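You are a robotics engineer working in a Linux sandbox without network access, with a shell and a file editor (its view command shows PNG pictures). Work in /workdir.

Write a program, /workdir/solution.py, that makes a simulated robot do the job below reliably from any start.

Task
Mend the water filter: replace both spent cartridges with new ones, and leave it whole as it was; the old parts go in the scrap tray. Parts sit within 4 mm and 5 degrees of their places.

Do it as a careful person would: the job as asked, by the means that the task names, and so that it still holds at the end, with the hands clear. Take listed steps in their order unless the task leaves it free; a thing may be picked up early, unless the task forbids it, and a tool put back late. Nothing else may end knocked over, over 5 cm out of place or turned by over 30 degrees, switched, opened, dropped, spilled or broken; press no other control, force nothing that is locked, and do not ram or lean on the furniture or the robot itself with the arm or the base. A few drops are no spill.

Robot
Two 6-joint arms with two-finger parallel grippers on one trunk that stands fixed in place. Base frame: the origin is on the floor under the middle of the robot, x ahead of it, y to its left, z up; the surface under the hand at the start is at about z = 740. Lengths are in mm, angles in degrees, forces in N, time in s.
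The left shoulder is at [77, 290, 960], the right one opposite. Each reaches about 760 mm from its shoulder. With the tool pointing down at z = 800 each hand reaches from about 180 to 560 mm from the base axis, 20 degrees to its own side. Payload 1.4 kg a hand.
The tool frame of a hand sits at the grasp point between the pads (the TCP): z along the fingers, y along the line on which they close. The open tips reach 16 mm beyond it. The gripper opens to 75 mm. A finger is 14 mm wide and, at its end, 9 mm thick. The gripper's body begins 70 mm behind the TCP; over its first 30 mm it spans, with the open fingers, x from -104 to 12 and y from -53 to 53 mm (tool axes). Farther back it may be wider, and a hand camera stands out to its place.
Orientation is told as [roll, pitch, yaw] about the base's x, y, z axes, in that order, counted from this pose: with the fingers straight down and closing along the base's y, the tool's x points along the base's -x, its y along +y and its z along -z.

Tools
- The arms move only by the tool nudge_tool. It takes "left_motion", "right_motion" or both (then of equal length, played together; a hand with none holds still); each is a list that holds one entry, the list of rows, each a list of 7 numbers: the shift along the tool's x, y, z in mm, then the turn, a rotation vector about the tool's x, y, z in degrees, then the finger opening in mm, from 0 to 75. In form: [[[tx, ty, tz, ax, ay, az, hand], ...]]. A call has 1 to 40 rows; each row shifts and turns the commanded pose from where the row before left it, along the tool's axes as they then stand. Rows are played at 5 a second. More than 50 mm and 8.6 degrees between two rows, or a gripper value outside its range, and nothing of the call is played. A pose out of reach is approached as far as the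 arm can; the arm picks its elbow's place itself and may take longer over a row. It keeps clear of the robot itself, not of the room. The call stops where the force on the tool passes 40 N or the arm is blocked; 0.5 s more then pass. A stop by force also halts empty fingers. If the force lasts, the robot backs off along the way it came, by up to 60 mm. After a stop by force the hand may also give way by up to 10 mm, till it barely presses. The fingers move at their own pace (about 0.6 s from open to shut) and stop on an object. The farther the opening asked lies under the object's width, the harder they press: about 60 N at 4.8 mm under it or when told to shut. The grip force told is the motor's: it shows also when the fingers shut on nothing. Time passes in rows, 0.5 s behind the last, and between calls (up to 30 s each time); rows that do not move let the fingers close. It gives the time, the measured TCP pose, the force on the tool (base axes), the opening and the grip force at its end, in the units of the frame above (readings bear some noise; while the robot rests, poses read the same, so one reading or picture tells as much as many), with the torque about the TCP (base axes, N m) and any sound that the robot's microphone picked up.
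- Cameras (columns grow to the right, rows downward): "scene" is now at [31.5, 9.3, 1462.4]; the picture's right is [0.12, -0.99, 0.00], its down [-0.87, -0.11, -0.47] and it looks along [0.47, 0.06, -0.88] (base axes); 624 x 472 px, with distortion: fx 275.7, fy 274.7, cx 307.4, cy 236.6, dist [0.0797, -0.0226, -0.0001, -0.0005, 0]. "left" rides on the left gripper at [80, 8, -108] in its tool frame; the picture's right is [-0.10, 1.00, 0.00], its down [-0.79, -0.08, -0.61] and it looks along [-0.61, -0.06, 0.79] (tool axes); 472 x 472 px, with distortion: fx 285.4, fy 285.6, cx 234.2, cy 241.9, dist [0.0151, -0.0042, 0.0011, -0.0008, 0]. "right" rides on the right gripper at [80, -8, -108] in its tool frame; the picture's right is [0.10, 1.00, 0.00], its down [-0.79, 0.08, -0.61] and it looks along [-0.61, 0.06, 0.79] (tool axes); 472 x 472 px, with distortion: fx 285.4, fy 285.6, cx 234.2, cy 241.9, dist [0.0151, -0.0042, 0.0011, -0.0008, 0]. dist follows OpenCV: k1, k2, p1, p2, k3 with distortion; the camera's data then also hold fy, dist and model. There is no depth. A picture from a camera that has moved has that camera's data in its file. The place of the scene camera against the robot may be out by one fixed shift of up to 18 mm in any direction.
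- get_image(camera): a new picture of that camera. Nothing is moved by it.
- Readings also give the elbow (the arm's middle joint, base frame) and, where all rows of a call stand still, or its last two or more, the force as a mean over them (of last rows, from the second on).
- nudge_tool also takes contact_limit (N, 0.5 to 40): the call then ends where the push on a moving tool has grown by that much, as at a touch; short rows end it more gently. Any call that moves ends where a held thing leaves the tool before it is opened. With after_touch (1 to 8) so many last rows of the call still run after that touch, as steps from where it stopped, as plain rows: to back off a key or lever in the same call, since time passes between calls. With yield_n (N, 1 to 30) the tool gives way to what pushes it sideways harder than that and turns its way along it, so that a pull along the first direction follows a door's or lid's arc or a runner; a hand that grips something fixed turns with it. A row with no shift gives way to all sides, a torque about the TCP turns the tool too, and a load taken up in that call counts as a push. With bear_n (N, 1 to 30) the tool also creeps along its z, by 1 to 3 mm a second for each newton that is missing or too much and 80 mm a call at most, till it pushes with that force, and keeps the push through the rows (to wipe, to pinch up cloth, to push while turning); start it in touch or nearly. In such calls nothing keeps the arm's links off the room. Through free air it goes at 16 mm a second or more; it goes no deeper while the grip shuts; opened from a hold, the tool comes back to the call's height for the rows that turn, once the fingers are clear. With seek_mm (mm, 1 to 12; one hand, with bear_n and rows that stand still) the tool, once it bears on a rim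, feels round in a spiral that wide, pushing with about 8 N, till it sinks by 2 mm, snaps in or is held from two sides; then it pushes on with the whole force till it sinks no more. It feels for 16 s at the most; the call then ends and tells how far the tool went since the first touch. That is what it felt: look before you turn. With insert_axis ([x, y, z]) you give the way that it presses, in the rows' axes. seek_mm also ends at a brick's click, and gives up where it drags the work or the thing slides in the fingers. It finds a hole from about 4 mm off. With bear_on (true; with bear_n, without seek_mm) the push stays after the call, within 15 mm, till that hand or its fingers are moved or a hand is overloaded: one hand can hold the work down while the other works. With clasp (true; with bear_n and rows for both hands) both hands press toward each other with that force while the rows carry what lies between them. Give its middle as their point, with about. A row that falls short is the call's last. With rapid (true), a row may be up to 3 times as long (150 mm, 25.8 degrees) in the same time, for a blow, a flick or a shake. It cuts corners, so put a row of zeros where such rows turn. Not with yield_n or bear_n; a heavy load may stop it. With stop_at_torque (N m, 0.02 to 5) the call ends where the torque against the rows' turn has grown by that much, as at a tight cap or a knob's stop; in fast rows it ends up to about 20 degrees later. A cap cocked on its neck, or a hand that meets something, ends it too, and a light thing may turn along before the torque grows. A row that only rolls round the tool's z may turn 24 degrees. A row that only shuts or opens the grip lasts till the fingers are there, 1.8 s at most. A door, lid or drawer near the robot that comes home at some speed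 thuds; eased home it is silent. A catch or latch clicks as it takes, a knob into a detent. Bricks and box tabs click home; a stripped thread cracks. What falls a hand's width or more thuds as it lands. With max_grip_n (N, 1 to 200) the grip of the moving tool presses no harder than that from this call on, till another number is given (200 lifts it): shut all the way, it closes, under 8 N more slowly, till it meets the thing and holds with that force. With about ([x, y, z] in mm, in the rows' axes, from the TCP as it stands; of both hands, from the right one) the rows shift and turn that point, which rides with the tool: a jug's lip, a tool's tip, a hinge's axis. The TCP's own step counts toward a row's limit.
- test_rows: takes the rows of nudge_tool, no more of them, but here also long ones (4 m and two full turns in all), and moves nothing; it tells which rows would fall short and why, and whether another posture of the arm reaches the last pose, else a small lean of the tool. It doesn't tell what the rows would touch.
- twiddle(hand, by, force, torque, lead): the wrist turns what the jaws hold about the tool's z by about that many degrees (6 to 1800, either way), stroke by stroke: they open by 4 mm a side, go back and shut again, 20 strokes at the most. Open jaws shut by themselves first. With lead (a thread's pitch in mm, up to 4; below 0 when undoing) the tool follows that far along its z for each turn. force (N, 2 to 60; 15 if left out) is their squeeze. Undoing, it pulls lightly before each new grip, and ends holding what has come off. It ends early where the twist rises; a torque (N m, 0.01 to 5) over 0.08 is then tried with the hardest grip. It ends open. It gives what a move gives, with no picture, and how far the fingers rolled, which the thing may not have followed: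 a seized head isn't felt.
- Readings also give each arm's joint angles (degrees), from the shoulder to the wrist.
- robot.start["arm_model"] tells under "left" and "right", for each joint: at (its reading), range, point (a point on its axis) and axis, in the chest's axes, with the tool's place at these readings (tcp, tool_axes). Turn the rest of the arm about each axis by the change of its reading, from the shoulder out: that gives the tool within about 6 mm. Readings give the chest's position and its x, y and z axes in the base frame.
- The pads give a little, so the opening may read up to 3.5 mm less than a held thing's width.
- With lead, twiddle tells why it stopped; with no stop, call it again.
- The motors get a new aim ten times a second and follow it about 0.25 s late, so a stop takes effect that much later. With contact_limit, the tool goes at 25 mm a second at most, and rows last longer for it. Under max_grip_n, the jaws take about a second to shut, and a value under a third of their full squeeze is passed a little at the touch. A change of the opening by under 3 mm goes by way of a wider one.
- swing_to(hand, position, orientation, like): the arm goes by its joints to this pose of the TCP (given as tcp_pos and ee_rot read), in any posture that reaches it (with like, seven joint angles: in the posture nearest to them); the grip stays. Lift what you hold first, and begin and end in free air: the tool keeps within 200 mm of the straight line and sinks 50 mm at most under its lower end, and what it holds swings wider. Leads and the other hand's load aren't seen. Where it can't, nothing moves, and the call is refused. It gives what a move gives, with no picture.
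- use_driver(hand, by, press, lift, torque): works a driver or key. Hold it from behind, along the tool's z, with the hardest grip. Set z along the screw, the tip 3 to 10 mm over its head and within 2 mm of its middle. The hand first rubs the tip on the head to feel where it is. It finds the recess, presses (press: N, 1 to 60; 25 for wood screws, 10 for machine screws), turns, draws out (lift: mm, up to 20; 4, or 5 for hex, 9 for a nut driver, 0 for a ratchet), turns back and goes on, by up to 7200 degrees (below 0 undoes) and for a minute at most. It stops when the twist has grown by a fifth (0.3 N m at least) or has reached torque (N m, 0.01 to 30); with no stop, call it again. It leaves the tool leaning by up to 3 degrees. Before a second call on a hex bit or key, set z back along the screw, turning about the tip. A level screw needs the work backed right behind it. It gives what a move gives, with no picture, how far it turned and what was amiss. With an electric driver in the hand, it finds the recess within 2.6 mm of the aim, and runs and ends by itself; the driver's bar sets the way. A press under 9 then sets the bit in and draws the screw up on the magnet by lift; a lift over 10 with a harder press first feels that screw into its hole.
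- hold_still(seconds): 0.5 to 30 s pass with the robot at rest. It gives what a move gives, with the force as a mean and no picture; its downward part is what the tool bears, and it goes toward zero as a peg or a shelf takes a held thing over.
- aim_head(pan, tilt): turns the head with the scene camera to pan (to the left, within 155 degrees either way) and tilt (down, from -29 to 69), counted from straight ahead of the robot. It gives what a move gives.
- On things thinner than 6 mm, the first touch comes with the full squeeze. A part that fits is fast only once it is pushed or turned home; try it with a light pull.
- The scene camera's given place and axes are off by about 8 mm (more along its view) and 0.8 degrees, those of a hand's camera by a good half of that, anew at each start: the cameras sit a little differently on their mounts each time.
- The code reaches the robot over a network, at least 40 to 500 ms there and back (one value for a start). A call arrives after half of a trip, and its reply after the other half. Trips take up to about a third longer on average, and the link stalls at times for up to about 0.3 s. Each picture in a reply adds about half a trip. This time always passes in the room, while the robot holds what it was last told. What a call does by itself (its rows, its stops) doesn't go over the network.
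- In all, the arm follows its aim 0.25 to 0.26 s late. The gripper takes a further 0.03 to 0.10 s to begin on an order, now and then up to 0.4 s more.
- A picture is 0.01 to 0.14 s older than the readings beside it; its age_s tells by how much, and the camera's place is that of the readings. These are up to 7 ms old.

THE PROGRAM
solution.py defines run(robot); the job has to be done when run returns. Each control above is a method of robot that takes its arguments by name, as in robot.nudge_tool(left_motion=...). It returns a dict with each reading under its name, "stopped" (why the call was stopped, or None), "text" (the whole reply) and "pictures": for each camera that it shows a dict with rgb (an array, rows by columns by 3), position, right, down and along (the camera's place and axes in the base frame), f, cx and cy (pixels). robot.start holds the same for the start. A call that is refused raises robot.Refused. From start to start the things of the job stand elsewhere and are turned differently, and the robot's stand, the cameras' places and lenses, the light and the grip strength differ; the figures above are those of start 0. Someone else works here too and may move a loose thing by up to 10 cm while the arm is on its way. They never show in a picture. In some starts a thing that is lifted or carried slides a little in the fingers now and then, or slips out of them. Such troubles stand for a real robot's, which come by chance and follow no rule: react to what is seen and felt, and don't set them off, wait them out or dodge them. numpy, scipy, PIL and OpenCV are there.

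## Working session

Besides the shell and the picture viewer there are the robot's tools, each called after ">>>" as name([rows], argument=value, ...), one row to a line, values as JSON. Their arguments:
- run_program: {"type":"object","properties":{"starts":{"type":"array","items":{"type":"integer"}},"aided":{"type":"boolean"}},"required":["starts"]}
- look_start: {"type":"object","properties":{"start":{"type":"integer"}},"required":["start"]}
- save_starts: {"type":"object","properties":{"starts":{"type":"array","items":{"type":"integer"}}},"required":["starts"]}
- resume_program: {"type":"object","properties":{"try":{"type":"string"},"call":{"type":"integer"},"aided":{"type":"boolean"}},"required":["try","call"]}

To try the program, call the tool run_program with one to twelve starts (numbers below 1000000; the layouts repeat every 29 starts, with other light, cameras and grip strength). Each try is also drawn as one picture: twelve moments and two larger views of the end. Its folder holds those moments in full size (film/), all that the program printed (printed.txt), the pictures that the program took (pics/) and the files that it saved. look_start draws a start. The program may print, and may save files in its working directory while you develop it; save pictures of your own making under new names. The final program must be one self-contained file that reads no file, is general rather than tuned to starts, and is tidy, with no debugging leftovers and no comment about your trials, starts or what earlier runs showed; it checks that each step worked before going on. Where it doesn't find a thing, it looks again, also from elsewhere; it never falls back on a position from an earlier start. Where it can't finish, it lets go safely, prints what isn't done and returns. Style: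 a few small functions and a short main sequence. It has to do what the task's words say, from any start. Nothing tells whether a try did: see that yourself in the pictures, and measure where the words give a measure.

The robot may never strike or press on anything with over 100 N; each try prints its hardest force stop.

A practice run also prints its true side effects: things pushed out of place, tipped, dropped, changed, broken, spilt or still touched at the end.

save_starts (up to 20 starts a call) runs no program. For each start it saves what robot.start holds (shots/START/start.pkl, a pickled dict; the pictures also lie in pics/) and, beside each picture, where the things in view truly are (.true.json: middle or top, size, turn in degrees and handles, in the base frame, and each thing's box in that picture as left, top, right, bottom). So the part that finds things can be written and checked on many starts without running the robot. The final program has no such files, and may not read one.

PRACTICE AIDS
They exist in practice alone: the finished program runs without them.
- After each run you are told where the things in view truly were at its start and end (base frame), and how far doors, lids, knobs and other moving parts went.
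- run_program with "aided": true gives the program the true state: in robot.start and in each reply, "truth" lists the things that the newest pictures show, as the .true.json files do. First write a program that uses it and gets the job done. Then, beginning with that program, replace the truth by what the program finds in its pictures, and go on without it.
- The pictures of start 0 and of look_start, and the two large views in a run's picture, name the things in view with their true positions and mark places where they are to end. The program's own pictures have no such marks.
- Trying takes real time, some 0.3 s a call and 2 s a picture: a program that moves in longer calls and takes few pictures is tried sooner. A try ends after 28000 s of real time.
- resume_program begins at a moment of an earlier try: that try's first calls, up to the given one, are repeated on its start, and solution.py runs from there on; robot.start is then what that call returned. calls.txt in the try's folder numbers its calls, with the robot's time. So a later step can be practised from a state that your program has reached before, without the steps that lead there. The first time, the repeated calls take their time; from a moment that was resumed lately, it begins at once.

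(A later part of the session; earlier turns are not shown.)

```bash
cd /workdir && cat src/p4.py src/p5.py
```

```text
# --------------------------------------------------------------------- map

PLAY = np.array([1.2, 1.2, 1.2, 0.3, 0.3, 0.3])


class Map:
    """A Kalman filter over six numbers for each name: the errors of the arms and cameras, the poses of things.

    The pose of a thing counts from its carrier: the filter, a hand, or (None) the room.
    """

    def __init__(self, start):
        self.first, self.slot, self.carrier, self.mount = {}, {}, {}, {}
        self.mean, self.cov = np.zeros(0), np.zeros((0, 0))
        self.joints, self.width = {side: np.zeros(6) for side in SIDES}, {}
        self.put("scene", (12, 12, 15, 0.8, 0.8, 0.8))
        for side in SIDES:
            self.mount[side] = inv(read_tool(start, side)) @ camera_pose(start["pictures"][side])
            self.put(side + " camera", (3.5, 3.5, 6, 0.3, 0.3, 0.3))
            self.put(side + " foot", (5, 5, 3, 0.25, 0.25, 0.3), turn(y=-0.85))
            self.put(side + " joints", (0.4, 0.5, 0.6, 2, 2.5, 2))
            self.put(side + " sag", (0.01, 1, 1.5, 2.5, 4, 2), mean=(0, 0.3, 0.5, 2, 6, 0))
            self.put(side + " play", PLAY)
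        self.note(start)

    def note(self, reply):
        """Take the readings of a reply. The play of an arm, the rest of its error, changes as it moves."""
        for side in SIDES:
            q, slot = angles(side, read_tool(reply, side)), self.slot[side + " play"]
            kept = np.exp(-norm(q - self.joints[side]) / 30)
            self.mean[slot] *= kept
            self.cov[slot] *= kept
            self.cov[:, slot] *= kept
            self.loosen(side + " play", PLAY * np.sqrt(1 - kept ** 2))
            self.joints[side], self.width[side] = q, reply[side + "_width"]

    def put(self, name, spread, pose=np.eye(4), mean=0):
        """Begin anew with the numbers of a name."""
        if name not in self.slot:
            self.slot[name] = np.arange(6) + len(self.mean)
            self.mean, self.cov = np.pad(self.mean, (0, 6)), np.pad(self.cov, (0, 6))
        slot = self.slot[name]
        self.first[name], self.mean[slot] = pose, mean
        self.cov[slot], self.cov[:, slot] = 0, 0
        self.loosen(name, spread)

    def loosen(self, name, spread):
        """Be less sure of the numbers of a name."""
        self.cov[self.slot[name], self.slot[name]] += np.square(spread)

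    def numbers(self, name):
        return self.mean[self.slot[name]]

    def pose(self, name):
        return self.first[name] @ from_six(self.numbers(name))

    def set(self, name, spread, place, carrier=None):
        """Record that a thing is at this place in the room, and what carries it."""
        self.put(name, spread, inv(self.place(carrier)) @ place)
        self.carrier[name] = carrier

    def take(self, name, side, grip):
        """Record that a hand holds a thing with the tool at this pose from it."""
        self.set(name, (1, 1, 1, 0.7, 0.7, 0.7), self.place(side) @ inv(grip), side)

    def let_go(self, name):
        self.set(name, np.full(6, 3), self.place(name))

    def slides(self, name):
        """The two steps by which a held thing gives most easily: downward, and round the line of the jaws."""
        pose, down = self.pose(name), -self.place(self.carrier[name])[2, :3] * (1, 0, 1)
        return np.array([to_six(inv(pose) @ motion @ pose) for motion in (shift(*down), turn(y=1))])

    def give(self, name, amount):
        """Allow for a held thing having given by this much."""
        slides, slot = self.slides(name), self.slot[name]
        self.cov[np.ix_(slot, slot)] += slides.T @ slides * amount ** 2
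        self.loosen(name, np.hypot(0.17 * amount, np.repeat((0.2, 0.1), 3)))

    def place(self, name):
        """The pose of a thing or a tool in the room."""
        if name in SIDES:
            return self.tool(name, self.joints[name])
        return self.place(self.carrier[name]) @ self.pose(name) if name else np.eye(4)

    def load(self, carrier):
        """The things that a carrier bears."""
        return [name for name in self.carrier if self.carrier[name] == carrier]

    def bulk(self, names):
        return [apply(self.place(name), solid) for name in names for solid in kind_of(name).bulk]

    def foot(self, side):
        """How an arm as a whole is displaced from where it is said to stand."""
        return shift(*shoulder(side)) @ self.pose(side + " foot") @ shift(*-shoulder(side))

    def joint_errors(self, side, q):
        """By how much each joint truly is beyond its reading: a fixed offset, and sag under the hand's weight."""
        droop = -levers(side, q, (-35, 0, -95))[:, 2]
        return self.numbers(side + " joints") + self.numbers(side + " sag") * droop

    def tool(self, side, q):
        """Where the tool truly is when the joints read q."""
        return self.foot(side) @ chain(side, q + self.joint_errors(side, q))[0] @ self.pose(side + " play")

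    def reading(self, side, pose):
        """What the joints read when the tool truly is at this pose."""
        q = angles(side, inv(self.foot(side)) @ pose @ inv(self.pose(side + " play")))
        return q - self.joint_errors(side, q)

    def eye(self, view):
        """The pose of the camera of the newest view."""
        if view.camera == "scene":
            return view.told @ self.pose("scene")
        return self.place(view.camera) @ self.mount[view.camera] @ self.pose(view.camera + " camera")

    def expect(self, view, name):
        """The pose of a thing or a tool in a view, and how it changes with each number of the map.

        The errors of the camera's arm and of the carrier count, unless these are one and the same.
        """
        pose, slopes = inv(self.eye(view)) @ self.place(name), np.zeros((6, len(self.mean)))
        sources = {view.camera} ^ {self.carrier.get(name)}
        for key in self.slot:
            if key == name or key.split()[0] in sources:
                for index in self.slot[key]:
                    self.mean[index] += 0.05
                    slopes[:, index] = to_six(inv(self.eye(view) @ pose) @ self.place(name)) / 0.05
                    self.mean[index] -= 0.05
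        return pose, slopes

    def learn(self, expected, slopes, found, limit=40):
        """Take in a fit, unless it is more of a surprise than the limit allows."""
        miss = to_six(inv(expected) @ found.pose)
        blur = np.repeat([0.3 + 0.05 * norm(miss[:3]), 0.15 + 0.05 * norm(miss[3:])], 3)
        spread = slopes @ self.cov @ slopes.T + np.diag(blur ** 2)
        weight = inv(np.eye(6) + found.information @ spread)
        pull = weight @ (found.vector + found.information @ miss)
        surprise = pull @ (spread + inv(found.information + np.eye(6) * 1e-3)) @ pull
        if surprise > limit:
            return False
        gain = self.cov @ slopes.T
        self.mean = self.mean + gain @ pull
        self.cov = self.cov - gain @ weight @ found.information @ gain.T
        self.cov = (self.cov + self.cov.T) / 2
        return True


# ------------------------------------------------------------------- sight

SPENT, FRESH = ["spent 1", "spent 2"], ["fresh 1", "fresh 2"]
THINGS = ["filter", "tray", "leaflet", "holder", "hood"] + FRESH + SPENT
MOUNTED = dict(zip(SPENT + ["hood"], SOCKETS + [HOOD_SEAT]))
WEIGHTS = {"white": 0.5, "grey": 0.5, "clear": 0.2}
ENOUGH = 0.62
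CELL = 10
GRID = box(range(160, 800, CELL), range(-900, 600, CELL), [TABLE])


def quality(found, looks):
    """The share of an outline that the picture bears out; faint edges count less."""
    weights = np.array([WEIGHTS.get(colour, 1) for _, colour in looks])
    return (found.agreed @ weights) / (found.shown @ weights + 6)


def onto_ray(pose, point, origin, ray):
    """Slide a pose over the table until a point of it lies on a ray."""
    point = apply(pose, point)
    return shift(*origin + ray * (point[2] - origin[2]) / min(ray[2], -0.01) - point) @ pose


def promise(view, pose, layers, depth):
    """A quick rating of a pose: are the colours right just inside its outline, and other outside?"""
    spots, normals, colours, _ = outline(view, pose, layers)
    pixels, step = view.project(apply(pose, spots)), normals * depth
    change = view.image[view.cells(pixels - step)] - view.image[view.cells(pixels + step)]
    plain = contrast(change[:, None], colours)[:, 0] > np.where(np.isin(colours, PALE), 0.04, 0.07)
    right = view.shows(colours, pixels - step) & plain
    return right.sum() / (len(right) + 3)


def telling(view, pose, looks, others, hidden):
    """The layers of a thing that have the colour by which it is sought."""
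    layers = layered(view, pose, looks, others, hidden)
    return [layer for layer in layers if layer[1] == layers[0][1]]


def in_view(view, pose, looks, others):
    """Is most of the outline of a thing's telling solids unhidden?"""
    shown = outline(view, pose, telling(view, pose, looks, others, view.hidden))[0]
    return len(shown) > 4 + 0.55 * len(outline(view, pose, telling(view, pose, looks, [], view.hidden * 0))[0])


class Sight:
    """Takes pictures and keeps the map up to date with them.

    It also knows which points of the grid were seen bare, and which things were missed where the map has them.
    """

    def __init__(self, robot, world):
        self.robot, self.map = robot, world
        self.bare, self.doubted, self.stray = np.zeros(len(GRID), bool), set(), 190
        self.tuned = {"scene"}

    def parts(self, name):
        """The things that move as one with this one, with their poses from it."""
        if name != "filter":
            return {name: np.eye(4)}
        mounted = {part: self.map.pose(part) for part in self.map.load(name)} if name in self.map.slot else MOUNTED
        return {**mounted, name: np.eye(4)}

    def looks(self, name):
        """The coloured solids of a thing and its parts, those of its telling colour first."""
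        looks = [(apply(pose, corners), colour) for part, pose in self.parts(name).items()
                 for corners, colour in kind_of(part).looks]
        return sorted(looks, key=lambda solid: solid[1] != kind_of(name).looks[0][1])

    def others(self, view, name, shade=None):
        """The solids of all other things in the camera's frame; with a shade, only those of that colour."""
        eye = inv(self.map.eye(view))
        places = {other: eye @ self.map.place(other) for other in self.map.carrier if other not in self.parts(name)}
        return [apply(places[other], corners) for other in places for corners, colour in kind_of(other).looks
                if colour == shade or not shade and colour != "clear"]

    def picture(self, camera):
        for side in SIDES:
            self.map.loosen(side + " play", PLAY / 4)
        return View(camera, self.robot.get_image(camera=camera)["pictures"][camera])

    def lock_on(self, view, name, looks, seeds, enough):
        """Fit something from several starts around where it is expected, and learn from the best fit."""
        expected, slopes = self.map.expect(view, name)
        doubt = slopes @ self.map.cov @ slopes.T * 4
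        fits = [fit(view, seed @ expected, looks, [], doubt, 14) for seed in seeds]
        found = max(fits, key=lambda found: quality(found, looks))
        return quality(found, looks) > enough and self.map.learn(expected, slopes, found, 60)

    def check_camera(self, side):
        """Find how a hand's camera sits, from the outline of its own fingers."""
        looks = [(corners, "black") for corners in jaws(FINGER_LOOKS, self.map.width[side])]
        seeds = [shift(*seed) for seed in itertools.product((-4, 4), (-4, 4), (-9, 0, 9))]
        return self.lock_on(self.picture(side), side, looks, seeds, 0.4)

    def tune(self, view):
        """An arm's errors are large at first: its camera is trusted only once it has found the filter."""
        if view.camera not in self.tuned:
            seeds = [turn(*seed) for seed in itertools.product(range(-8, 9, 4), repeat=2)]
            locked = "filter" in self.map.carrier and self.lock_on(view, "filter", self.looks("filter"), seeds, ENOUGH)
            if locked or self.search(view, "filter"):
                self.tuned.add(view.camera)
        return view.camera in self.tuned

    def hide_arms(self, view):
        eye = inv(self.map.eye(view))
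        for side in SIDES:
            solids = arm_bulk(side, self.map.place(side), self.map.width[side])
            for solid in solids[:5] if side == view.camera else solids:
                view.paint(view.hidden, apply(eye, solid))

    def note_bare_table(self, view):
        cells = view.cells(view.project(apply(inv(self.map.eye(view)), GRID)))
        white = view.masks[COLOURS.index("white")][cells] & (view.image[cells].mean(1) > 0.8)
        self.bare |= white & (view.hidden[cells] == 0)

    def bareness(self, point, radius):
        """The share of a disc on the table that was seen bare."""
        return self.bare[norm((GRID - point)[:, :2], axis=1) < radius].sum() / (np.pi * (radius / CELL) ** 2)

    def look(self, camera, wanted=(), stray=190):
        """Take a picture, follow the things in it and seek the wanted ones that far around; gives the things seen."""
        view, self.stray = self.picture(camera), stray
        self.hide_arms(view)
        if not self.tune(view):
            return []
        known = [name for name in THINGS if name in self.map.carrier and self.map.carrier[name] != "filter"]
        scores = {name: self.follow(view, name) for name in known}
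        seen = [name for name in scores if scores[name] == 1]
        for name in THINGS:
            if name not in seen and not self.map.carrier.get(name):
                due = name not in scores or self.should_show(view, name)
                missed = due and scores.get(name, 1) < 0.35
                if missed:
                    self.doubted.add(name)
                if (missed or name in wanted and (due or name in self.doubted)) and self.search(view, name):
                    seen.append(name)
        self.doubted -= set(seen)
        self.note_bare_table(view)
        return [part for name in seen for part in self.parts(name)]

    def should_show(self, view, name):
        return in_view(view, inv(self.map.eye(view)) @ self.map.place(name), self.looks(name), self.others(view, name))

    def refit_slid(self, view, name, expected, doubt, found):
        """Try whether a held thing has slid or swung in the fingers; gives the better fit."""
        looks, others, slides = self.looks(name), self.others(view, name), self.map.slides(name)
        fits = [fit(view, expected @ from_six(seed @ slides), looks, others, doubt + slides.T @ slides * 30, 12)
                for seed in itertools.product((0, 7, 14, 22, 30), (-12, 0, 12))]
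        slid = max(fits, key=lambda slid: quality(slid, looks))
        if quality(slid, looks) > max(quality(found, looks) + 0.12, 0.55):
            self.map.give(name, 10)
            return slid
        return found

    def follow(self, view, name):
        """Fit a thing where the map has it; gives 1 if it is there, else the quality of the fit."""
        looks, others, held = self.looks(name), self.others(view, name), self.map.carrier[name]
        spread = kind_of(name).stances[0][2]
        if held:
            self.map.give(name, 0.7)
        expected, slopes = self.map.expect(view, name)
        doubt = slopes @ self.map.cov @ slopes.T * 4 + np.diag(spread) ** 2 / (400 if held else 50)
        reach = min(3 + np.sqrt(np.trace(doubt[:3, :3])) * view.focal[0] / norm(expected[:3, 3]) / 2, 16)
        found = fit(view, expected, looks, others, doubt, reach)
        if held == view.camera and quality(found, looks) < 0.8:
            found = self.refit_slid(view, name, expected, doubt, found)
        trusted = held or reach < 10 or in_view(view, found.pose, looks, others)
        if quality(found, looks) < (0.5 if held else ENOUGH) or not trusted:
            return quality(found, looks)
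        if self.map.learn(expected, slopes, found):
            return 1
        if held in (None, view.camera):
            self.map.set(name, np.full(6, 4) if held else spread, self.map.place(name), held)
        return int(self.map.learn(*self.map.expect(view, name), found))

    def patches(self, view, name):
        """Rays to the patches of a thing's telling colour that nothing else accounts for, and their scale."""
        (corners, colour), eye = self.looks(name)[0], self.map.eye(view)
        scale = np.ptp(corners, axis=0)[:2].mean() * view.focal[0] / max(eye[2, 3] - TABLE - 60, 100) / 4
        taken = view.hidden.copy()
        for points in self.others(view, name, colour):
            view.paint(taken, points)
        blurred = cv2.GaussianBlur(np.float32(view.masks[COLOURS.index(colour)] & (taken == 0)), (0, 0), scale)
        peaks = (blurred == cv2.dilate(blurred, np.ones((9, 9)))) & (blurred > 0.08) & (blurred < 0.97)
        peaks = sorted(np.argwhere(peaks), key=lambda peak: -blurred[tuple(peak)])
        return [eye[:3, :3] @ view.ray(peak[::-1]) for peak in peaks[:14]], scale

    def plausible(self, name, place):
        """A thing is on the table, not turned round or far from where the map has it, and no mere drawing."""
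        known = self.map.place(name) if name in self.map.carrier else shift(*place[:3, 3]) @ turn(z=-90)
        near = norm((place - known)[:2, 3]) < self.stray and (name in SPENT + FRESH or place[:3, 0] @ known[:3, 0] > 0)
        real = name not in FRESH or "leaflet" in self.map.carrier
        return near and real and 150 < place[0, 3] < 850 and abs(place[1, 3]) < 850

    def candidates(self, view, name):
        """Fits of a thing in each of its stances on the patches of its colour: (score, fit, guess, spread)."""
        looks, others, eye = self.looks(name), self.others(view, name), self.map.eye(view)
        rays, scale = self.patches(view, name)
        middles = [corners.mean(0) for corners, colour in looks if colour == looks[0][1]][:2]
        slack = 0.7 if view.camera in self.tuned else np.repeat((100, 16), 3)

        def rating(guess):
            return promise(view, guess, layered(view, guess, looks, [], view.hidden), 1 + scale / 3)

        for rank, (stance, turns, spread) in enumerate(kind_of(name).stances):
            guesses = [onto_ray(shift(z=TABLE) @ turn(z=angle) @ stance, middle, eye[:3, 3], ray)
                       for ray, middle, angle in itertools.product(rays, middles, turns)]
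            guesses = [inv(eye) @ guess for guess in guesses if self.plausible(name, guess)]
            for guess in sorted(guesses, key=rating)[-8:]:
                found = fit(view, guess, looks, others, np.diag(np.square(spread) + slack), max(4, scale))
                yield quality(found, looks) - 0.03 * rank, found, eye @ guess, np.array(spread)

    def search(self, view, name):
        """Seek a thing anywhere in a view; gives whether it was found."""
        looks, others = self.looks(name), self.others(view, name)
        fits = sorted(self.candidates(view, name), key=lambda item: -item[0])
        for score, found, guess, spread in fits:
            if (score > max(ENOUGH, fits[0][0] - 0.15) and in_view(view, found.pose, looks, others)
                    and self.has_room(name, self.map.eye(view) @ found.pose)
                    and promise(view, found.pose, telling(view, found.pose, looks, others, view.hidden), 2) > 0.6):
                return self.record(view, name, found, guess, spread)
        return False

    def has_room(self, name, place):
        """Could a thing be at this place without being inside another? Some things fit into the hood."""
        rest = [other for other in self.map.carrier if other not in self.parts(name)
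                and not ("hood" in (name, other) and {name, other} & {"filter", *SPENT, *FRESH})]
        return not rest or gap([apply(place, solid) for solid in kind_of(name).bulk], self.map.bulk(rest)) > -15

    def record(self, view, name, found, guess, spread):
        """Take in a thing found by a search: where the map had it after all, or at a new place."""
        if name in self.map.carrier and self.map.learn(*self.map.expect(view, name), found):
            return True
        parts, step = self.parts(name), to_six(inv(guess) @ self.map.eye(view) @ found.pose)
        self.map.set(name, spread * np.where(spread > 5, 4, 1), guess @ from_six(step * (spread > 5)))
        for part in list(parts)[:-1]:
            self.map.set(part, np.zeros(6), self.map.place(name) @ parts[part], name)
        return self.map.learn(*self.map.expect(view, name), found, np.inf)
```

```bash
cd /workdir && cat src/p6.py src/p7.py
```

```text
# ---------------------------------------------------------------- planning

FURNITURE = [box((-500, 1200), (-1500, 1500), (0, TABLE)), box((-70, 168), (-445, 445), (0, 890)),
             box((-70, 70), (-55, 55), (0, 1500))]
UNSEEN = {"filter": box((150, 900), (-900, 900), (0, 920)), "leaflet": box((590, 900), (-900, 900), (0, 1500))}
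OTHER = {"left": "right", "right": "left"}
CHANCE = np.random.default_rng(0)


class Room:
    """What an arm has to keep clear of: furniture, things (without one), the other arm (at these poses)."""

    def __init__(self, world, side, without=None, others=None):
        self.map, self.side = world, side
        solids = FURNITURE + [UNSEEN[name] for name in UNSEEN if name not in world.carrier]
        solids += world.bulk([name for name in world.carrier if name != without and world.carrier[name] != side])
        normals = np.vstack([ConvexHull(solid).equations[:, :3] for solid in solids if len(solid) <= 8])
        self.directions = np.vstack([DIRECTIONS, np.unique(-normals.round(3), axis=0)])
        for pose in others or [world.place(OTHER[side])]:
            solids += arm_bulk(OTHER[side], pose, world.width[OTHER[side]])
        self.bottoms = -extents(solids, -self.directions)

    def gap(self, pose, opening, load=()):
        """The room around the arm at this tool pose, and around the solids that it holds."""
        *solids, upper_arm = arm_bulk(self.side, pose, opening)
        reaches = extents(solids + [apply(pose, solid) for solid in load], self.directions)
        return min((self.bottoms[None] - reaches[:, None]).max(2).min(), gap([apply(pose, CAMERA)], [upper_arm]))

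    def strain(self, poses):
        """The cost of tool poses for nearing the joints' limits and for a twisted wrist; infinite beyond reach."""
        q = angles(self.side, inv(self.map.foot(self.side)) @ poses) - self.map.numbers(self.side + " joints")
        slack = np.minimum(q - LOWEST, HIGHEST - q)
        limits = (6 / (np.abs(slack) + 4) + np.clip(15 - slack, 0, 15) ** 2 / 40).sum(-1)
        twist = (((q[..., 4:] - (90, 0)) / (70, 140)) ** 2).sum(-1)
        return np.where(slack.min(-1) < 1.5, np.inf, limits + twist)

    def best(self, costs, paths, opening, load=()):
        """The cheapest of several paths of tool poses, as (cost, index); the cost is infinite if none will do."""
        costs, best = costs + self.strain(paths).max(1), (np.inf, None)
        for index in np.argsort(costs):
            room = 20.0
            for pose in paths[index]:
                if costs[index] + crowding(room) < best[0]:
                    room = min(room, self.gap(pose, opening, load))
            if costs[index] + crowding(room) < best[0]:
                best = costs[index] + crowding(room), index
        return best

    def route(self, goal, opening, load):
        """Joint readings that lead from where the arm is to a tool pose, with as much room as can be had."""
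        ends = [self.map.joints[self.side], self.map.reading(self.side, goal)]
        poses = [self.map.tool(self.side, q) for q in ends]
        tight = [(pose[:3, 3], min(self.gap(pose, opening, load), 35)) for pose in poses]

        def free(start, end, share):
            steps = joint_steps(start, end, 2.0)
            for q in steps[::-4] + steps[-3::-4] + steps[-2::-2]:
                pose = self.map.tool(self.side, q)
                need = min([35] + [room + 0.25 * max(norm(pose[:3, 3] - point) - 15, 0) for point, room in tight])
                if self.gap(pose, opening, load) < min(need * share, need - 2):
                    return False
            return True

        for share in (0.75, 0.5, 0.3):
            branches = [[ends[0]]], [[ends[1]]]
            for via in self.detours(*ends):
                paths = [next((path + [via] for path in known if free(path[-1], via, share)), None)
                         for known in branches]
                if all(paths):
                    stops = paths[0] + paths[1][-2::-1]
                    return [q for leg in zip(stops, stops[1:]) for q in joint_steps(*leg, 4.5)] or ends[1:]
                for path, known in zip(paths, branches):
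                    known += [path] if path else []
        raise Trouble(f"the {self.side} arm finds no free way")

    def detours(self, start, end):
        """Postures to go by: the start itself, then ones over the straight way, then ones beside it."""
        yield start
        offsets = [(part, (-back, 0, up)) for up, back in ((50, 15), (25, 90), (60, 70), (120, 50), (160, 130))
                   for part in (0.5, 0, 1)]
        offsets += [(np.clip(CHANCE.uniform(-0.5, 1.4), 0, 1), CHANCE.uniform((-0.8, -0.7, 0), (0.3, 0.7, 1)) * size)
                    for size in range(60, 260, 4)]
        for part, offset in offsets:
            pose = shift(*offset) @ self.map.tool(self.side, start + (end - start) * part)
            yield np.clip(self.map.reading(self.side, pose), LOWEST + 2, HIGHEST - 2)


def crowding(room):
    """The cost of having only so much room."""
    return np.inf if room < 2 else max(12 / room - 0.6, 0)


def joint_steps(start, end, step):
    """Postures from start to end, without the start; the wrist may turn faster than the arm."""
    count = int(np.ceil(np.max(np.abs(end - start) / (1, 1, 1, 1.5, 1.5, 1.8)) / step))
    return [start + (end - start) * k / count for k in range(1, count + 1)]


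# -------------------------------------------------------------------- arms

FRICTION = np.array([0.25, 1.0, 0.8, 0.8, 0.55, 0.55])
FINE = np.array([0.08, 0.1, 0.12, 0.2, 0.2, 0.3])
STIFFNESS = np.radians([80, 80, 80, 10, 10, 10])
REST = {side: tool_at((250, 420 * sign, 1040), 30 * sign, 10) for side, sign in SIDES.items()}


class Arm:
    """Moves a tool to true poses. Each joint's command leads its aim by what friction and load hold back."""

    def __init__(self, robot, world, side):
        self.robot, self.map, self.side = robot, world, side
        self.command, self.opening, self.heard = read_tool(robot.start, side), 75.0, ""
        self.lead = np.array([-FRICTION, FRICTION])

    def pose(self):
        return self.map.place(self.side)

    def held(self):
        return next(iter(self.map.load(self.side)), None)

    def send(self, aims):
        """Command these joint angles one after the other."""
        poses = [self.command]
        for q in aims:
            poses += between(poses[-1], chain(self.side, q)[0], 48, 8.4)
        for k in range(0, len(poses) - 1, 40):
            part = poses[k:k + 41]
            rows = [[*to_six(inv(start) @ end).tolist(), self.opening] for start, end in zip(part, part[1:])]
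            reply = self.robot.nudge_tool(**{self.side + "_motion": [rows]})
            self.map.note(reply)
            self.command, self.heard = part[-1], self.heard + reply.get("heard", "")
            if reply["stopped"] or "out of reach" in reply["text"]:
                self.command = read_tool(reply, self.side)
                raise Trouble(f"the {self.side} arm was stopped")

    def anchor(self):
        """Aim the arm at where it stands; after a stop, the robot's own aim is not known."""
        reply = self.robot.hold_still(seconds=0.5)
        position, rotation, joints = (reply[self.side + key] for key in ("_tcp_pos", "_ee_rot", "_joint angles"))
        self.command = read_tool(reply, self.side)
        with suppress(self.robot.Refused):
            reply = self.robot.swing_to(hand=self.side, position=position, orientation=rotation, like=joints)
        self.map.note(reply)

    def bearing_up(self, q, force):
        """The command that has the tool bear this many N upward at these joint angles."""
        return q + levers(self.side, q, (0, 0, 0))[:, 2] * force / STIFFNESS

    def follow(self, goals, fine=1.0):
        """Pass through these joint readings and come to rest at the last; gives which way each joint went."""
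        q, ways, aims = self.map.joints[self.side], np.zeros(6), []
        weight = kind_of(self.held()).weight if self.held() else 0
        for goal in goals:
            going = np.abs(goal - q) > FINE * fine
            ways, q = np.where(going, np.sign(goal - q), ways), np.where(going, goal, q)
            rest = self.bearing_up(goal, weight) + self.lead.mean(0)
            aims.append(rest + ways * np.ptp(self.lead, axis=0) / 2)
        self.send(aims + aims[-1:] * 2 + [rest])
        return ways

    def move(self, pose, step=20.0):
        """Go to a pose in a straight line."""
        self.follow([self.map.reading(self.side, point) for point in between(self.pose(), pose, step)])

    def settle(self, pose, within=1.5, point=(0, 0, 0)):
        """Correct until a point of the tool is that near to where the pose has it."""
        goal = self.map.reading(self.side, pose)
        for _ in range(7):
            miss = (apply(self.pose(), point) - apply(pose, point)) * (1, 1, 0.5)
            if max(norm(miss), norm(to_six(inv(pose) @ self.pose())[3:])) < within:
                return
            ways = self.follow([goal], within)
            short = np.clip(goal - self.map.joints[self.side], -0.6, 0.6)
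            self.lead += short * np.where(ways == [[-1], [1]], 0.6, 0.3) * np.abs(ways)
            self.lead = np.clip(self.lead, FRICTION * [[-3.5], [-1.5]], FRICTION * [[1.5], [3.5]])

    def load(self):
        """The solids of what the hand holds, in the tool's frame."""
        return [apply(self.map.pose(name), solid) for name in self.map.load(self.side) for solid in kind_of(name).bulk]

    def travel(self, pose):
        """Go to a pose around whatever is in the way."""
        self.follow(Room(self.map, self.side).route(pose, self.map.width[self.side], self.load()))

    def rest(self):
        if norm(self.pose()[:3, 3] - REST[self.side][:3, 3]) > 40:
            self.travel(REST[self.side])

    def back_off(self):
        """Get out from between things: upward with a load, else backward."""
        room, pose = Room(self.map, self.side), self.pose()
        ways = [] if self.held() else [pose @ shift(z=-back) for back in (30, 60, 90)]
        ways += [shift(z=up) @ pose for up in range(20, 170, 20)]
        ways = [pose] + [way for way in ways if room.strain(way) < np.inf]
        way = max(ways, key=lambda way: min(room.gap(way, self.map.width[self.side], self.load()), 15))
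        if way is not pose:
            self.move(way)

    def push(self, force, pose):
        """Press down with this many N where a held thing stands, keeping the tool turned as in this pose."""
        foot = apply(self.map.pose(self.held()), foot_of(self.held()))
        q = self.map.reading(self.side, shift(*apply(self.pose(), foot) - apply(pose, foot)) @ pose)
        with suppress(Trouble):
            self.send([self.bearing_up(q, -force) + self.lead.mean(0)] * 4)

    def press(self, aim, height, forces):
        """Lower a held thing to aim(height) and press ever harder, till it clicks or plainly stands on a rim.

        Gives how far it has stayed over aim(0).
        """
        self.heard = ""
        self.move(aim(height), 4)
        for force in forces:
            self.push(force, aim(0))
            if "snap" in self.heard or force > 5 and self.pose()[2, 3] - aim(0)[2, 3] > 11:
                break
        self.push(0, aim(0))
        return self.pose()[2, 3] - aim(0)[2, 3]

    def jaws(self, opening):
        self.opening = float(opening)
        self.send([angles(self.side, self.command)] * 4)
```

```bash
cd /workdir && cat src/p8.py
```

```text
# ---------------------------------------------------------------- handling
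# A grip is a tool pose counted from the thing; passing is the cost of handing it on from there.
# A goal is a pose of the thing counted from its support; it comes down onto it from the height rise.

Grip = namedtuple("Grip", "cost pose width passing")
Goal = namedtuple("Goal", "cost support pose rise")
SPINS = np.array([turn(z=angle) for angle in range(0, 360, 15)])
ASIDES = (0, -8, 8, -17, 17)
STANDING = shift(z=100.5)
THICKNESS = 43
MAKESHIFT = 8
FAR = 340
RISE, HOOD_RISE = 55, 126


def hood_grips():
    """By the ends or by the flanks of the handle; the odd tilts serve a hood that has fallen over."""
    tilts = [(tilt, abs(tilt - 25) / 30) for tilt in range(10, 61, 10)]
    tilts += [(tilt, MAKESHIFT) for tilt in (-50, -40, 75, 90)]
    return [Grip(cost + extra, tool_at((0, 0, 135), heading, tilt) @ shift(z=-7), width, np.inf)
            for heading, width, cost in ((90, 59, 0), (-90, 59, 0), (0, 13, 0.5), (180, 13, 0.5))
            for tilt, extra in tilts]


def cartridge_grips():
    """Just under the cap, or round the middle, which suits one that lies."""
    high = [Grip(abs(tilt - 35) / 30, tool_at((0, 0, -14), 0, tilt) @ shift(x=2), THICKNESS, 12)
            for tilt in (15, 25, 35, 45, 55, 70)]
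    low = [Grip(1.5, tool_at((0, 0, -50), 0, sign * tilt) @ shift(2, 0, -4), THICKNESS, 6)
           for tilt in (50, 65, 80, 95, 110, 125) for sign in (1, -1)]
    return high + low


def grips(name):
    """The ways to hold a thing, and the turns about its axis that leave it the same."""
    return (hood_grips(), SPINS[:1]) if name == "hood" else (cartridge_grips(), SPINS)


def opening_for(width):
    return min(width + 19, 75)


def second_grips(name, held, costs):
    """The (cost, grip, spin) with which another hand can take hold of a thing that sits at this pose in a hand."""
    holds, spins = grips(name)
    ours = [solid for pose in backed(np.eye(4), 0, 35) for solid in hand_bulk(pose, opening_for(THICKNESS))]
    options = [(cost + crowding(gap(ours, hand_bulk(held @ spin @ grip.pose, opening_for(THICKNESS)))), grip, spin)
               for grip, cost in zip(holds, costs) if cost < np.inf for spin in spins]
    return [option for option in options if option[0] < np.inf]


def offers(side):
    """Tool poses in which a hand may hold a thing out to the other one."""
    points = list(itertools.product((340, 420), (-80, 0, 80), (990, 1050)))
    ways = itertools.product(points, range(-90, 1, 30), range(10, 91, 20), range(-120, 121, 30))
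    return np.array([tool_at(point, heading * SIDES[side], tilt) @ turn(z=roll)
                     for point, heading, tilt, roll in ways])


def shoves(place):
    """Ways to slide or turn a lying hood: the places that it passes, and the (point, turn) of the pushing fingers."""
    middle = shift(*apply(place, (0, 0, 62))[:2], TABLE) @ turn(z=bearing(place[:3, 2]))
    for side, sense, size in itertools.product(range(0, 360, 90), (-1, 0, 1), (25, 50, 75)):
        face = middle @ turn(z=side)
        pivot = face @ shift(y=-100 * sense)
        steps = [turn(z=sense * step) if sense else shift(x=-1.5 * step) for step in np.linspace(0, size, 6)]
        motions = pivot @ np.array(steps) @ inv(pivot)
        pushes = [face @ shift(100, 45 * sense, 58), *(motions @ face @ shift(72, 45 * sense, 58))]
        pushes = [shift(z=RISE) @ pushes[0], *pushes, shift(z=RISE) @ pushes[-1]]
        yield motions @ place, [(push[:3, 3], to_six(inv(face) @ push)[5] - sense * size / 2) for push in pushes]


def delivery(room, grip, width, goals):
    """The cost of the best goal for a thing held with this grip, and its index."""
    places = {support: room.map.place(support) for support in {goal.support for goal in goals}}
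    paths = backed([places[goal.support] @ goal.pose @ grip for goal in goals], 0, 70, 0)
    paths[:, 2, 2, 3] += goals[0].rise
    return room.best([goal.cost for goal in goals], paths, opening_for(width) - 6)


class Job:
    """Finds things, picks them up and puts them down. One thing is handled at a time."""

    def __init__(self, robot):
        self.robot, self.map = robot, Map(robot.start)
        self.sight = Sight(robot, self.map)
        self.arms = {side: Arm(robot, self.map, side) for side in SIDES}
        self.troubles, self.grip, self.origin, self.eyes = 0, None, None, []

    def whim(self, *shape):
        """Costs by chance, so that a step is tried in another way after each trouble."""
        return CHANCE.random(shape) * 0.6 * self.troubles

    def room(self, side, without=None):
        """The room of an arm while the other one rests."""
        return Room(self.map, side, without, [REST[OTHER[side]]])

    def face(self, side, point, aside=0, others=None, distance=0):
        """Aim a hand's camera at a point, with the other arm at these poses or at rest; gives whether it could."""
        heading = bearing(point - shoulder(side)) + aside
        views = list(itertools.product((0, 12, 25, 40, 55), (170, 220, 280, 340), (-40, -20, 0, 20, 40)))
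        poses = [tool_at(point, heading + swing, tilt) @ shift(0.4 * (back - 170), 0, -back)
                 for tilt, back, swing in views]
        costs = np.abs(np.array(views) - (40 if others else 25, distance, 0)) @ (1 / 30, 1 / 100, 1 / 20)
        costs += 2 * self.whim(len(views))
        index = Room(self.map, side, None, others or [REST[OTHER[side]]]).best(costs, backed(poses, 0, -30), 75)[1]
        if index is not None:
            if not others:
                self.arms[OTHER[side]].rest()
            self.arms[side].travel(poses[index])
        return index is not None

    def nearest_free(self, point):
        """The hand to look at a point with: an empty one, if there is one."""
        return min(SIDES, key=lambda side: (bool(self.map.load(side)), norm(point - shoulder(side))))

    def outlooks(self, names):
        """Bring a camera to one viewpoint after the other, and name it."""
        known = [name for name in names if name in self.map.carrier]
        points = [apply(self.map.place(name), kind_of(name).looks[0][0].mean(0)) for name in known]
        for point, distance in itertools.product(points, (0, FAR)):
            if self.face(self.nearest_free(point), point, distance=distance):
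                yield self.nearest_free(point)
        for arm in self.arms.values():
            arm.rest()
        yield "scene"
        table = box((330, 530), (220, 20, -200, -430, -660), [TABLE + 40])
        points += sorted(table, key=lambda spot: norm(spot - points[0]) if points else -spot[1])
        aside, distance = ((0, FAR), (35, 0), (-35, FAR))[self.troubles % 3]
        for point in points:
            if self.face(self.nearest_free(point), point, aside, distance=distance):
                yield self.nearest_free(point)

    def find(self, *names):
        """Look around until the map is sure of these things."""
        def missing():
            return [name for name in names if name not in self.map.carrier or name in self.sight.doubted]

        outlooks = self.outlooks(missing())
        for stray in itertools.count(190, 30):
            if not missing():
                return
            camera = next(outlooks, None)
            if not camera:
                raise Trouble("not found: " + ", ".join(missing()))
            self.sight.look(camera, missing(), stray)

    def watch(self, name):
        """Look with the cameras that are on the work; gives whether a thing was seen."""
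        seen = {name} & {thing for camera in self.eyes for thing in self.sight.look(camera, [name])}
        self.sight.doubted -= seen
        return bool(seen)

    def home_in(self, arm, aim, stages, name):
        """Go through the poses aim(stage), looking after each one that a thing is where it was taken to be."""
        watched = "filter" if self.map.carrier.get(name) == "filter" else name
        for stage in stages:
            pose = aim(stage)
            arm.move(pose)
            arm.settle(pose, max(1.2, stage / 20))
            if not self.watch(watched) and watched and stage == stages[0]:
                self.sight.doubted.add(watched)
            miss = to_six(inv(pose) @ aim(stage))
            if watched in self.sight.doubted or norm(miss[:3]) > 10 + stage / 8 or norm(miss[3:]) > 10:
                raise Trouble(f"{watched} is not where it was")

    def grasp(self, arm, name, grip, spin):
        """Close a hand on a thing."""
        def aim(back):
            return self.map.place(name) @ spin @ grip.pose @ shift(z=-back)

        arm.jaws(opening_for(grip.width))
        arm.travel(aim(80))
        self.eyes = [arm.side]
        self.home_in(arm, aim, (80, 35), name)
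        arm.move(aim(0), 10)
        arm.settle(aim(0), 1.2)
        self.grip = grip
        arm.jaws(0)
        if abs(self.map.width[arm.side] - grip.width) > 4:
            arm.jaws(opening_for(grip.width))
            self.sight.doubted.add(name)
            raise Trouble(f"the hand did not get hold of {name}")
        self.map.take(name, arm.side, grip.pose)

    def onward(self, side, name, goals):
        """What it costs a hand to bring a thing to its goals, for each grip."""
        room = self.room(side, name)
        return np.array([grip.cost + delivery(room, grip.pose, grip.width, goals)[0] for grip in grips(name)[0]])

    def over_filter(self, name):
        return norm((self.map.place(name) - self.map.place("filter"))[:2, 3]) < 70

    def holds(self, side, name, rise, onward):
        """Each (cost, grip, spin) with which a hand may take a thing where it is, lift it and get it to its goals.

        A cartridge that lies against something is met off its middle, so that a finger rolls it clear.
        """
        (holds, spins), room = grips(name), self.room(side, name)
        if name != "hood" and lean(self.map.place(name)) > 75:
            spins = np.vstack([spins @ shift(y=aside) for aside in ASIDES])
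        for grip, rest in zip(holds, onward[side]):
            paths = backed(self.map.place(name) @ spins @ grip.pose, 0, 40, 80, 0)
            paths[:, 3, 2, 3] += rise
            costs = norm(spins[:, :3, 3], axis=1) / 3 + self.whim(len(spins))
            cost, index = room.best(costs, paths, opening_for(grip.width))
            if cost < np.inf and rest > grip.passing:
                takers = second_grips(name, inv(grip.pose), onward[OTHER[side]])
                rest = min([rest] + [grip.passing + taker[0] for taker in takers])
            cost += rest + self.whim()
            if cost < np.inf:
                yield cost, grip, spins[index]

    def pick(self, name, goals):
        """Take a thing with the hand and grip that suit both where it is and where it is to go."""
        self.find(name)
        rise = HOOD_RISE if name == "hood" and self.over_filter(name) else RISE
        onward = {side: self.onward(side, name, goals) for side in SIDES}
        options = [(*hold, side) for side in SIDES for hold in self.holds(side, name, rise, onward)]
        if not options:
            if name == "hood" and lean(self.map.place(name)) > 60:
                self.shove_hood(onward)
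            raise Trouble(f"no hand can take {name}")
        _, grip, spin, side = min(options, key=lambda option: option[0])
        self.arms[OTHER[side]].rest()
        self.grasp(self.arms[side], name, grip, spin)
        self.origin = Goal(MAKESHIFT, None, self.map.place(name), rise)
        self.lift(self.arms[side], rise)

    def prospect(self, room, places, onward):
        """The cost of sliding the hood through these places: it is to end on the table, where it can be taken."""
        others = self.map.bulk(set(self.map.carrier) - {"hood"})
        gaps = np.array([gap([apply(place, solid) for solid in kind_of("hood").bulk], others) for place in places])
        middle = apply(places[-1], (0, 0, 70))
        if gaps.min() < min(gaps[0], 0) - 12 or self.sight.bareness(middle, 55) < 0.75:
            return np.inf
        taking = room.best(onward, backed([places[-1] @ grip.pose for grip in hood_grips()], 0, 40, 80), 75)[0]
        remote = abs(norm((middle - shoulder(room.side))[:2]) - 400) / 20
        return min(taking, 35) + remote + np.clip(15 - gaps, 0, None).mean() / 2 + self.whim()

    def shove_hood(self, onward):
        """Push a hood that no hand can take as it lies to where one can, or at least out into the open."""
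        middle = apply(self.map.place("hood"), (0, 0, 70))
        arm = self.arms[self.nearest_free(middle)]
        if self.face(arm.side, middle):
            self.sight.look(arm.side, ["hood"])
        room, heading, options = self.room(arm.side, "hood"), bearing(middle - shoulder(arm.side)), []
        for places, pushes in shoves(self.map.place("hood")):
            cost = self.prospect(room, places, onward[arm.side])
            for swing, tilt in itertools.product((-45, 0, 45), (8, 22, 34)):
                path = [tool_at(point, heading + swing, tilt) @ turn(z=-angle) @ shift(x=6) for point, angle in pushes]
                options.append((cost, places[-1], path))
        costs, ends, paths = map(np.array, zip(*options))
        index = room.best(costs, paths, 0)[1]
        if index is not None:
            arm.jaws(2)
            arm.travel(paths[index, 0])
            self.sight.doubted.add("hood")
            for pose in paths[index, 1:]:
                arm.move(pose, 8)
            self.map.set("hood", np.full(6, 6), ends[index])
            arm.jaws(75)

    def lift(self, arm, rise):
        """Lift what a hand has just taken straight up; a cartridge in its socket needs a pull."""
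        start = arm.pose()
        self.touch()
        for height in (25, rise):
            arm.move(shift(z=height) @ start, 8)
        if arm.pose()[2, 3] - start[2, 3] < rise - 20:
            raise Trouble(f"{arm.held()} does not come up")

    def meeting(self, giver, taker, name, goals):
        """The best pose for a giving hand, with the grip and spin for the taking one."""
        held = self.map.pose(name)
        pairs = second_grips(name, held, self.onward(taker, name, goals))
        poses = offers(giver)
        takes = np.array([held @ spin @ grip.pose for _, grip, spin in pairs]).reshape(-1, 4, 4)
        paths = backed(poses[:, None] @ takes, 0, 40, 80)
        room, own = self.room(giver), backed(poses, 0, 80)
        costs = np.array([pair[0] for pair in pairs]) + self.whim(*paths.shape[:2])
        ranks = room.strain(own).max(1) + (costs + self.room(taker).strain(paths).max(2)).min(1, initial=np.inf)
        best = np.inf, None
        for k in np.argsort(ranks)[:80]:
            if ranks[k] < best[0] - 0.5:
                first = room.best(0, own[k:k + 1], 75, self.arms[giver].load())[0]
                beside = Room(self.map, taker, name, [poses[k]])
                cost, index = beside.best(costs[k] + first, paths[k], opening_for(THICKNESS))
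                best = (cost, (poses[k], *pairs[index][1:])) if cost < best[0] else best
        if best[0] == np.inf:
            raise Trouble(f"{name} cannot be passed to the other hand")
        return best[1]

    def hand_over(self, name, goals):
        """Pass a cartridge to the other hand, in the air over the table."""
        giver = self.arms[self.map.carrier[name]]
        taker = self.arms[OTHER[giver.side]]
        pose, grip, spin = self.meeting(giver.side, taker.side, name, goals)
        taker.rest()
        giver.travel(pose)
        self.sight.look(giver.side)
        self.grasp(taker, name, grip, spin)
        giver.jaws(opening_for(THICKNESS))
        giver.move(giver.pose() @ shift(z=-80))

    def deliverer(self, name, goals):
        """Get a thing into a hand that reaches one of its goals; gives the arm and that goal."""
        if not goals:
            raise Trouble(f"there is no place for {name}")
        if self.map.carrier.get(name) not in SIDES:
            self.pick(name, goals)
        for passes_left in (2, 1, 0):
            arm = self.arms[self.map.carrier[name]]
            self.sight.look(arm.side)
            index = delivery(self.room(arm.side), inv(self.map.pose(name)), self.grip.width, goals)[1]
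            if index is not None:
                return arm, goals[index]
            if not passes_left or name == "hood":
                raise Trouble(f"{name} cannot be brought to its place")
            self.hand_over(name, goals)

    def bring(self, name, goals, stages):
        """Bring a thing down over its best goal, through these heights; gives the arm and its aim by height.

        Over the filter or the tray, the other hand's camera watches from the side.
        """
        arm, goal = self.deliverer(name, goals)

        def aim(height):
            return shift(z=height) @ self.map.place(goal.support) @ goal.pose @ inv(self.map.pose(name))

        self.arms[OTHER[arm.side]].rest()
        arm.travel(aim(goal.rise))
        self.eyes, point = [arm.side], apply(shift(z=-20) @ aim(0) @ self.map.pose(name), foot_of(name) + (0, 0, 70))
        if goal.support and self.face(OTHER[arm.side], point, 0, [aim(goal.rise), aim(0), aim(0) @ shift(z=-70)]):
            self.eyes.append(OTHER[arm.side])
        self.home_in(arm, aim, (goal.rise, *stages), goal.support)
        return arm, aim

    def touch(self):
        """Allow for the filter or the tray being nudged by a thing in a hand."""
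        held = self.map.bulk(self.map.load("left") + self.map.load("right"))
        for name in ("filter", "tray"):
            if held and gap(self.map.bulk([name]), held) < 15:
                self.map.loosen(name, NUDGED)

    def release(self, arm):
        """Open a hand, draw it back and look at what it let go of."""
        name = arm.held()
        self.touch()
        self.map.let_go(name)
        arm.jaws(opening_for(self.grip.width) - 6)
        arm.move(arm.pose() @ shift(z=-70))
        if not self.watch(name):
            self.sight.doubted.add(name)
        self.find(name)

    def set_down(self, name, goals):
        """Put a thing down at one of its goals, and let go once it bears there."""
        arm, aim = self.bring(name, goals, [15])
        if abs(arm.press(aim, -3, [3])) > 7:
            self.sight.bare[norm((GRID - self.map.place(name)[:3, 3])[:, :2], axis=1) < 40] = False
            raise Trouble(f"{name} does not come to rest where it should")
        self.release(arm)

    def lose(self, name):
        """Take it that a thing which has slipped out of a hand is somewhere under it."""
        fall = np.vstack(self.map.bulk([name]))[:, 2].min() - TABLE - HOOD_SEAT[2, 3] * self.over_filter(name)
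        self.map.set(name, np.full(6, 6), shift(z=-fall) @ self.map.place(name))
        self.sight.doubted.add(name)

    def recover(self):
        """After a trouble: note what has slipped away and get the hands clear."""
        self.touch()
        for arm in self.arms.values():
            arm.anchor()
            if arm.opening == 0:
                arm.jaws(0)
            if arm.held() and abs(self.map.width[arm.side] - self.grip.width) > 4:
                self.lose(arm.held())
            if not arm.held() and arm.opening == 0:
                arm.jaws(opening_for(self.grip.width))
            arm.back_off()
```

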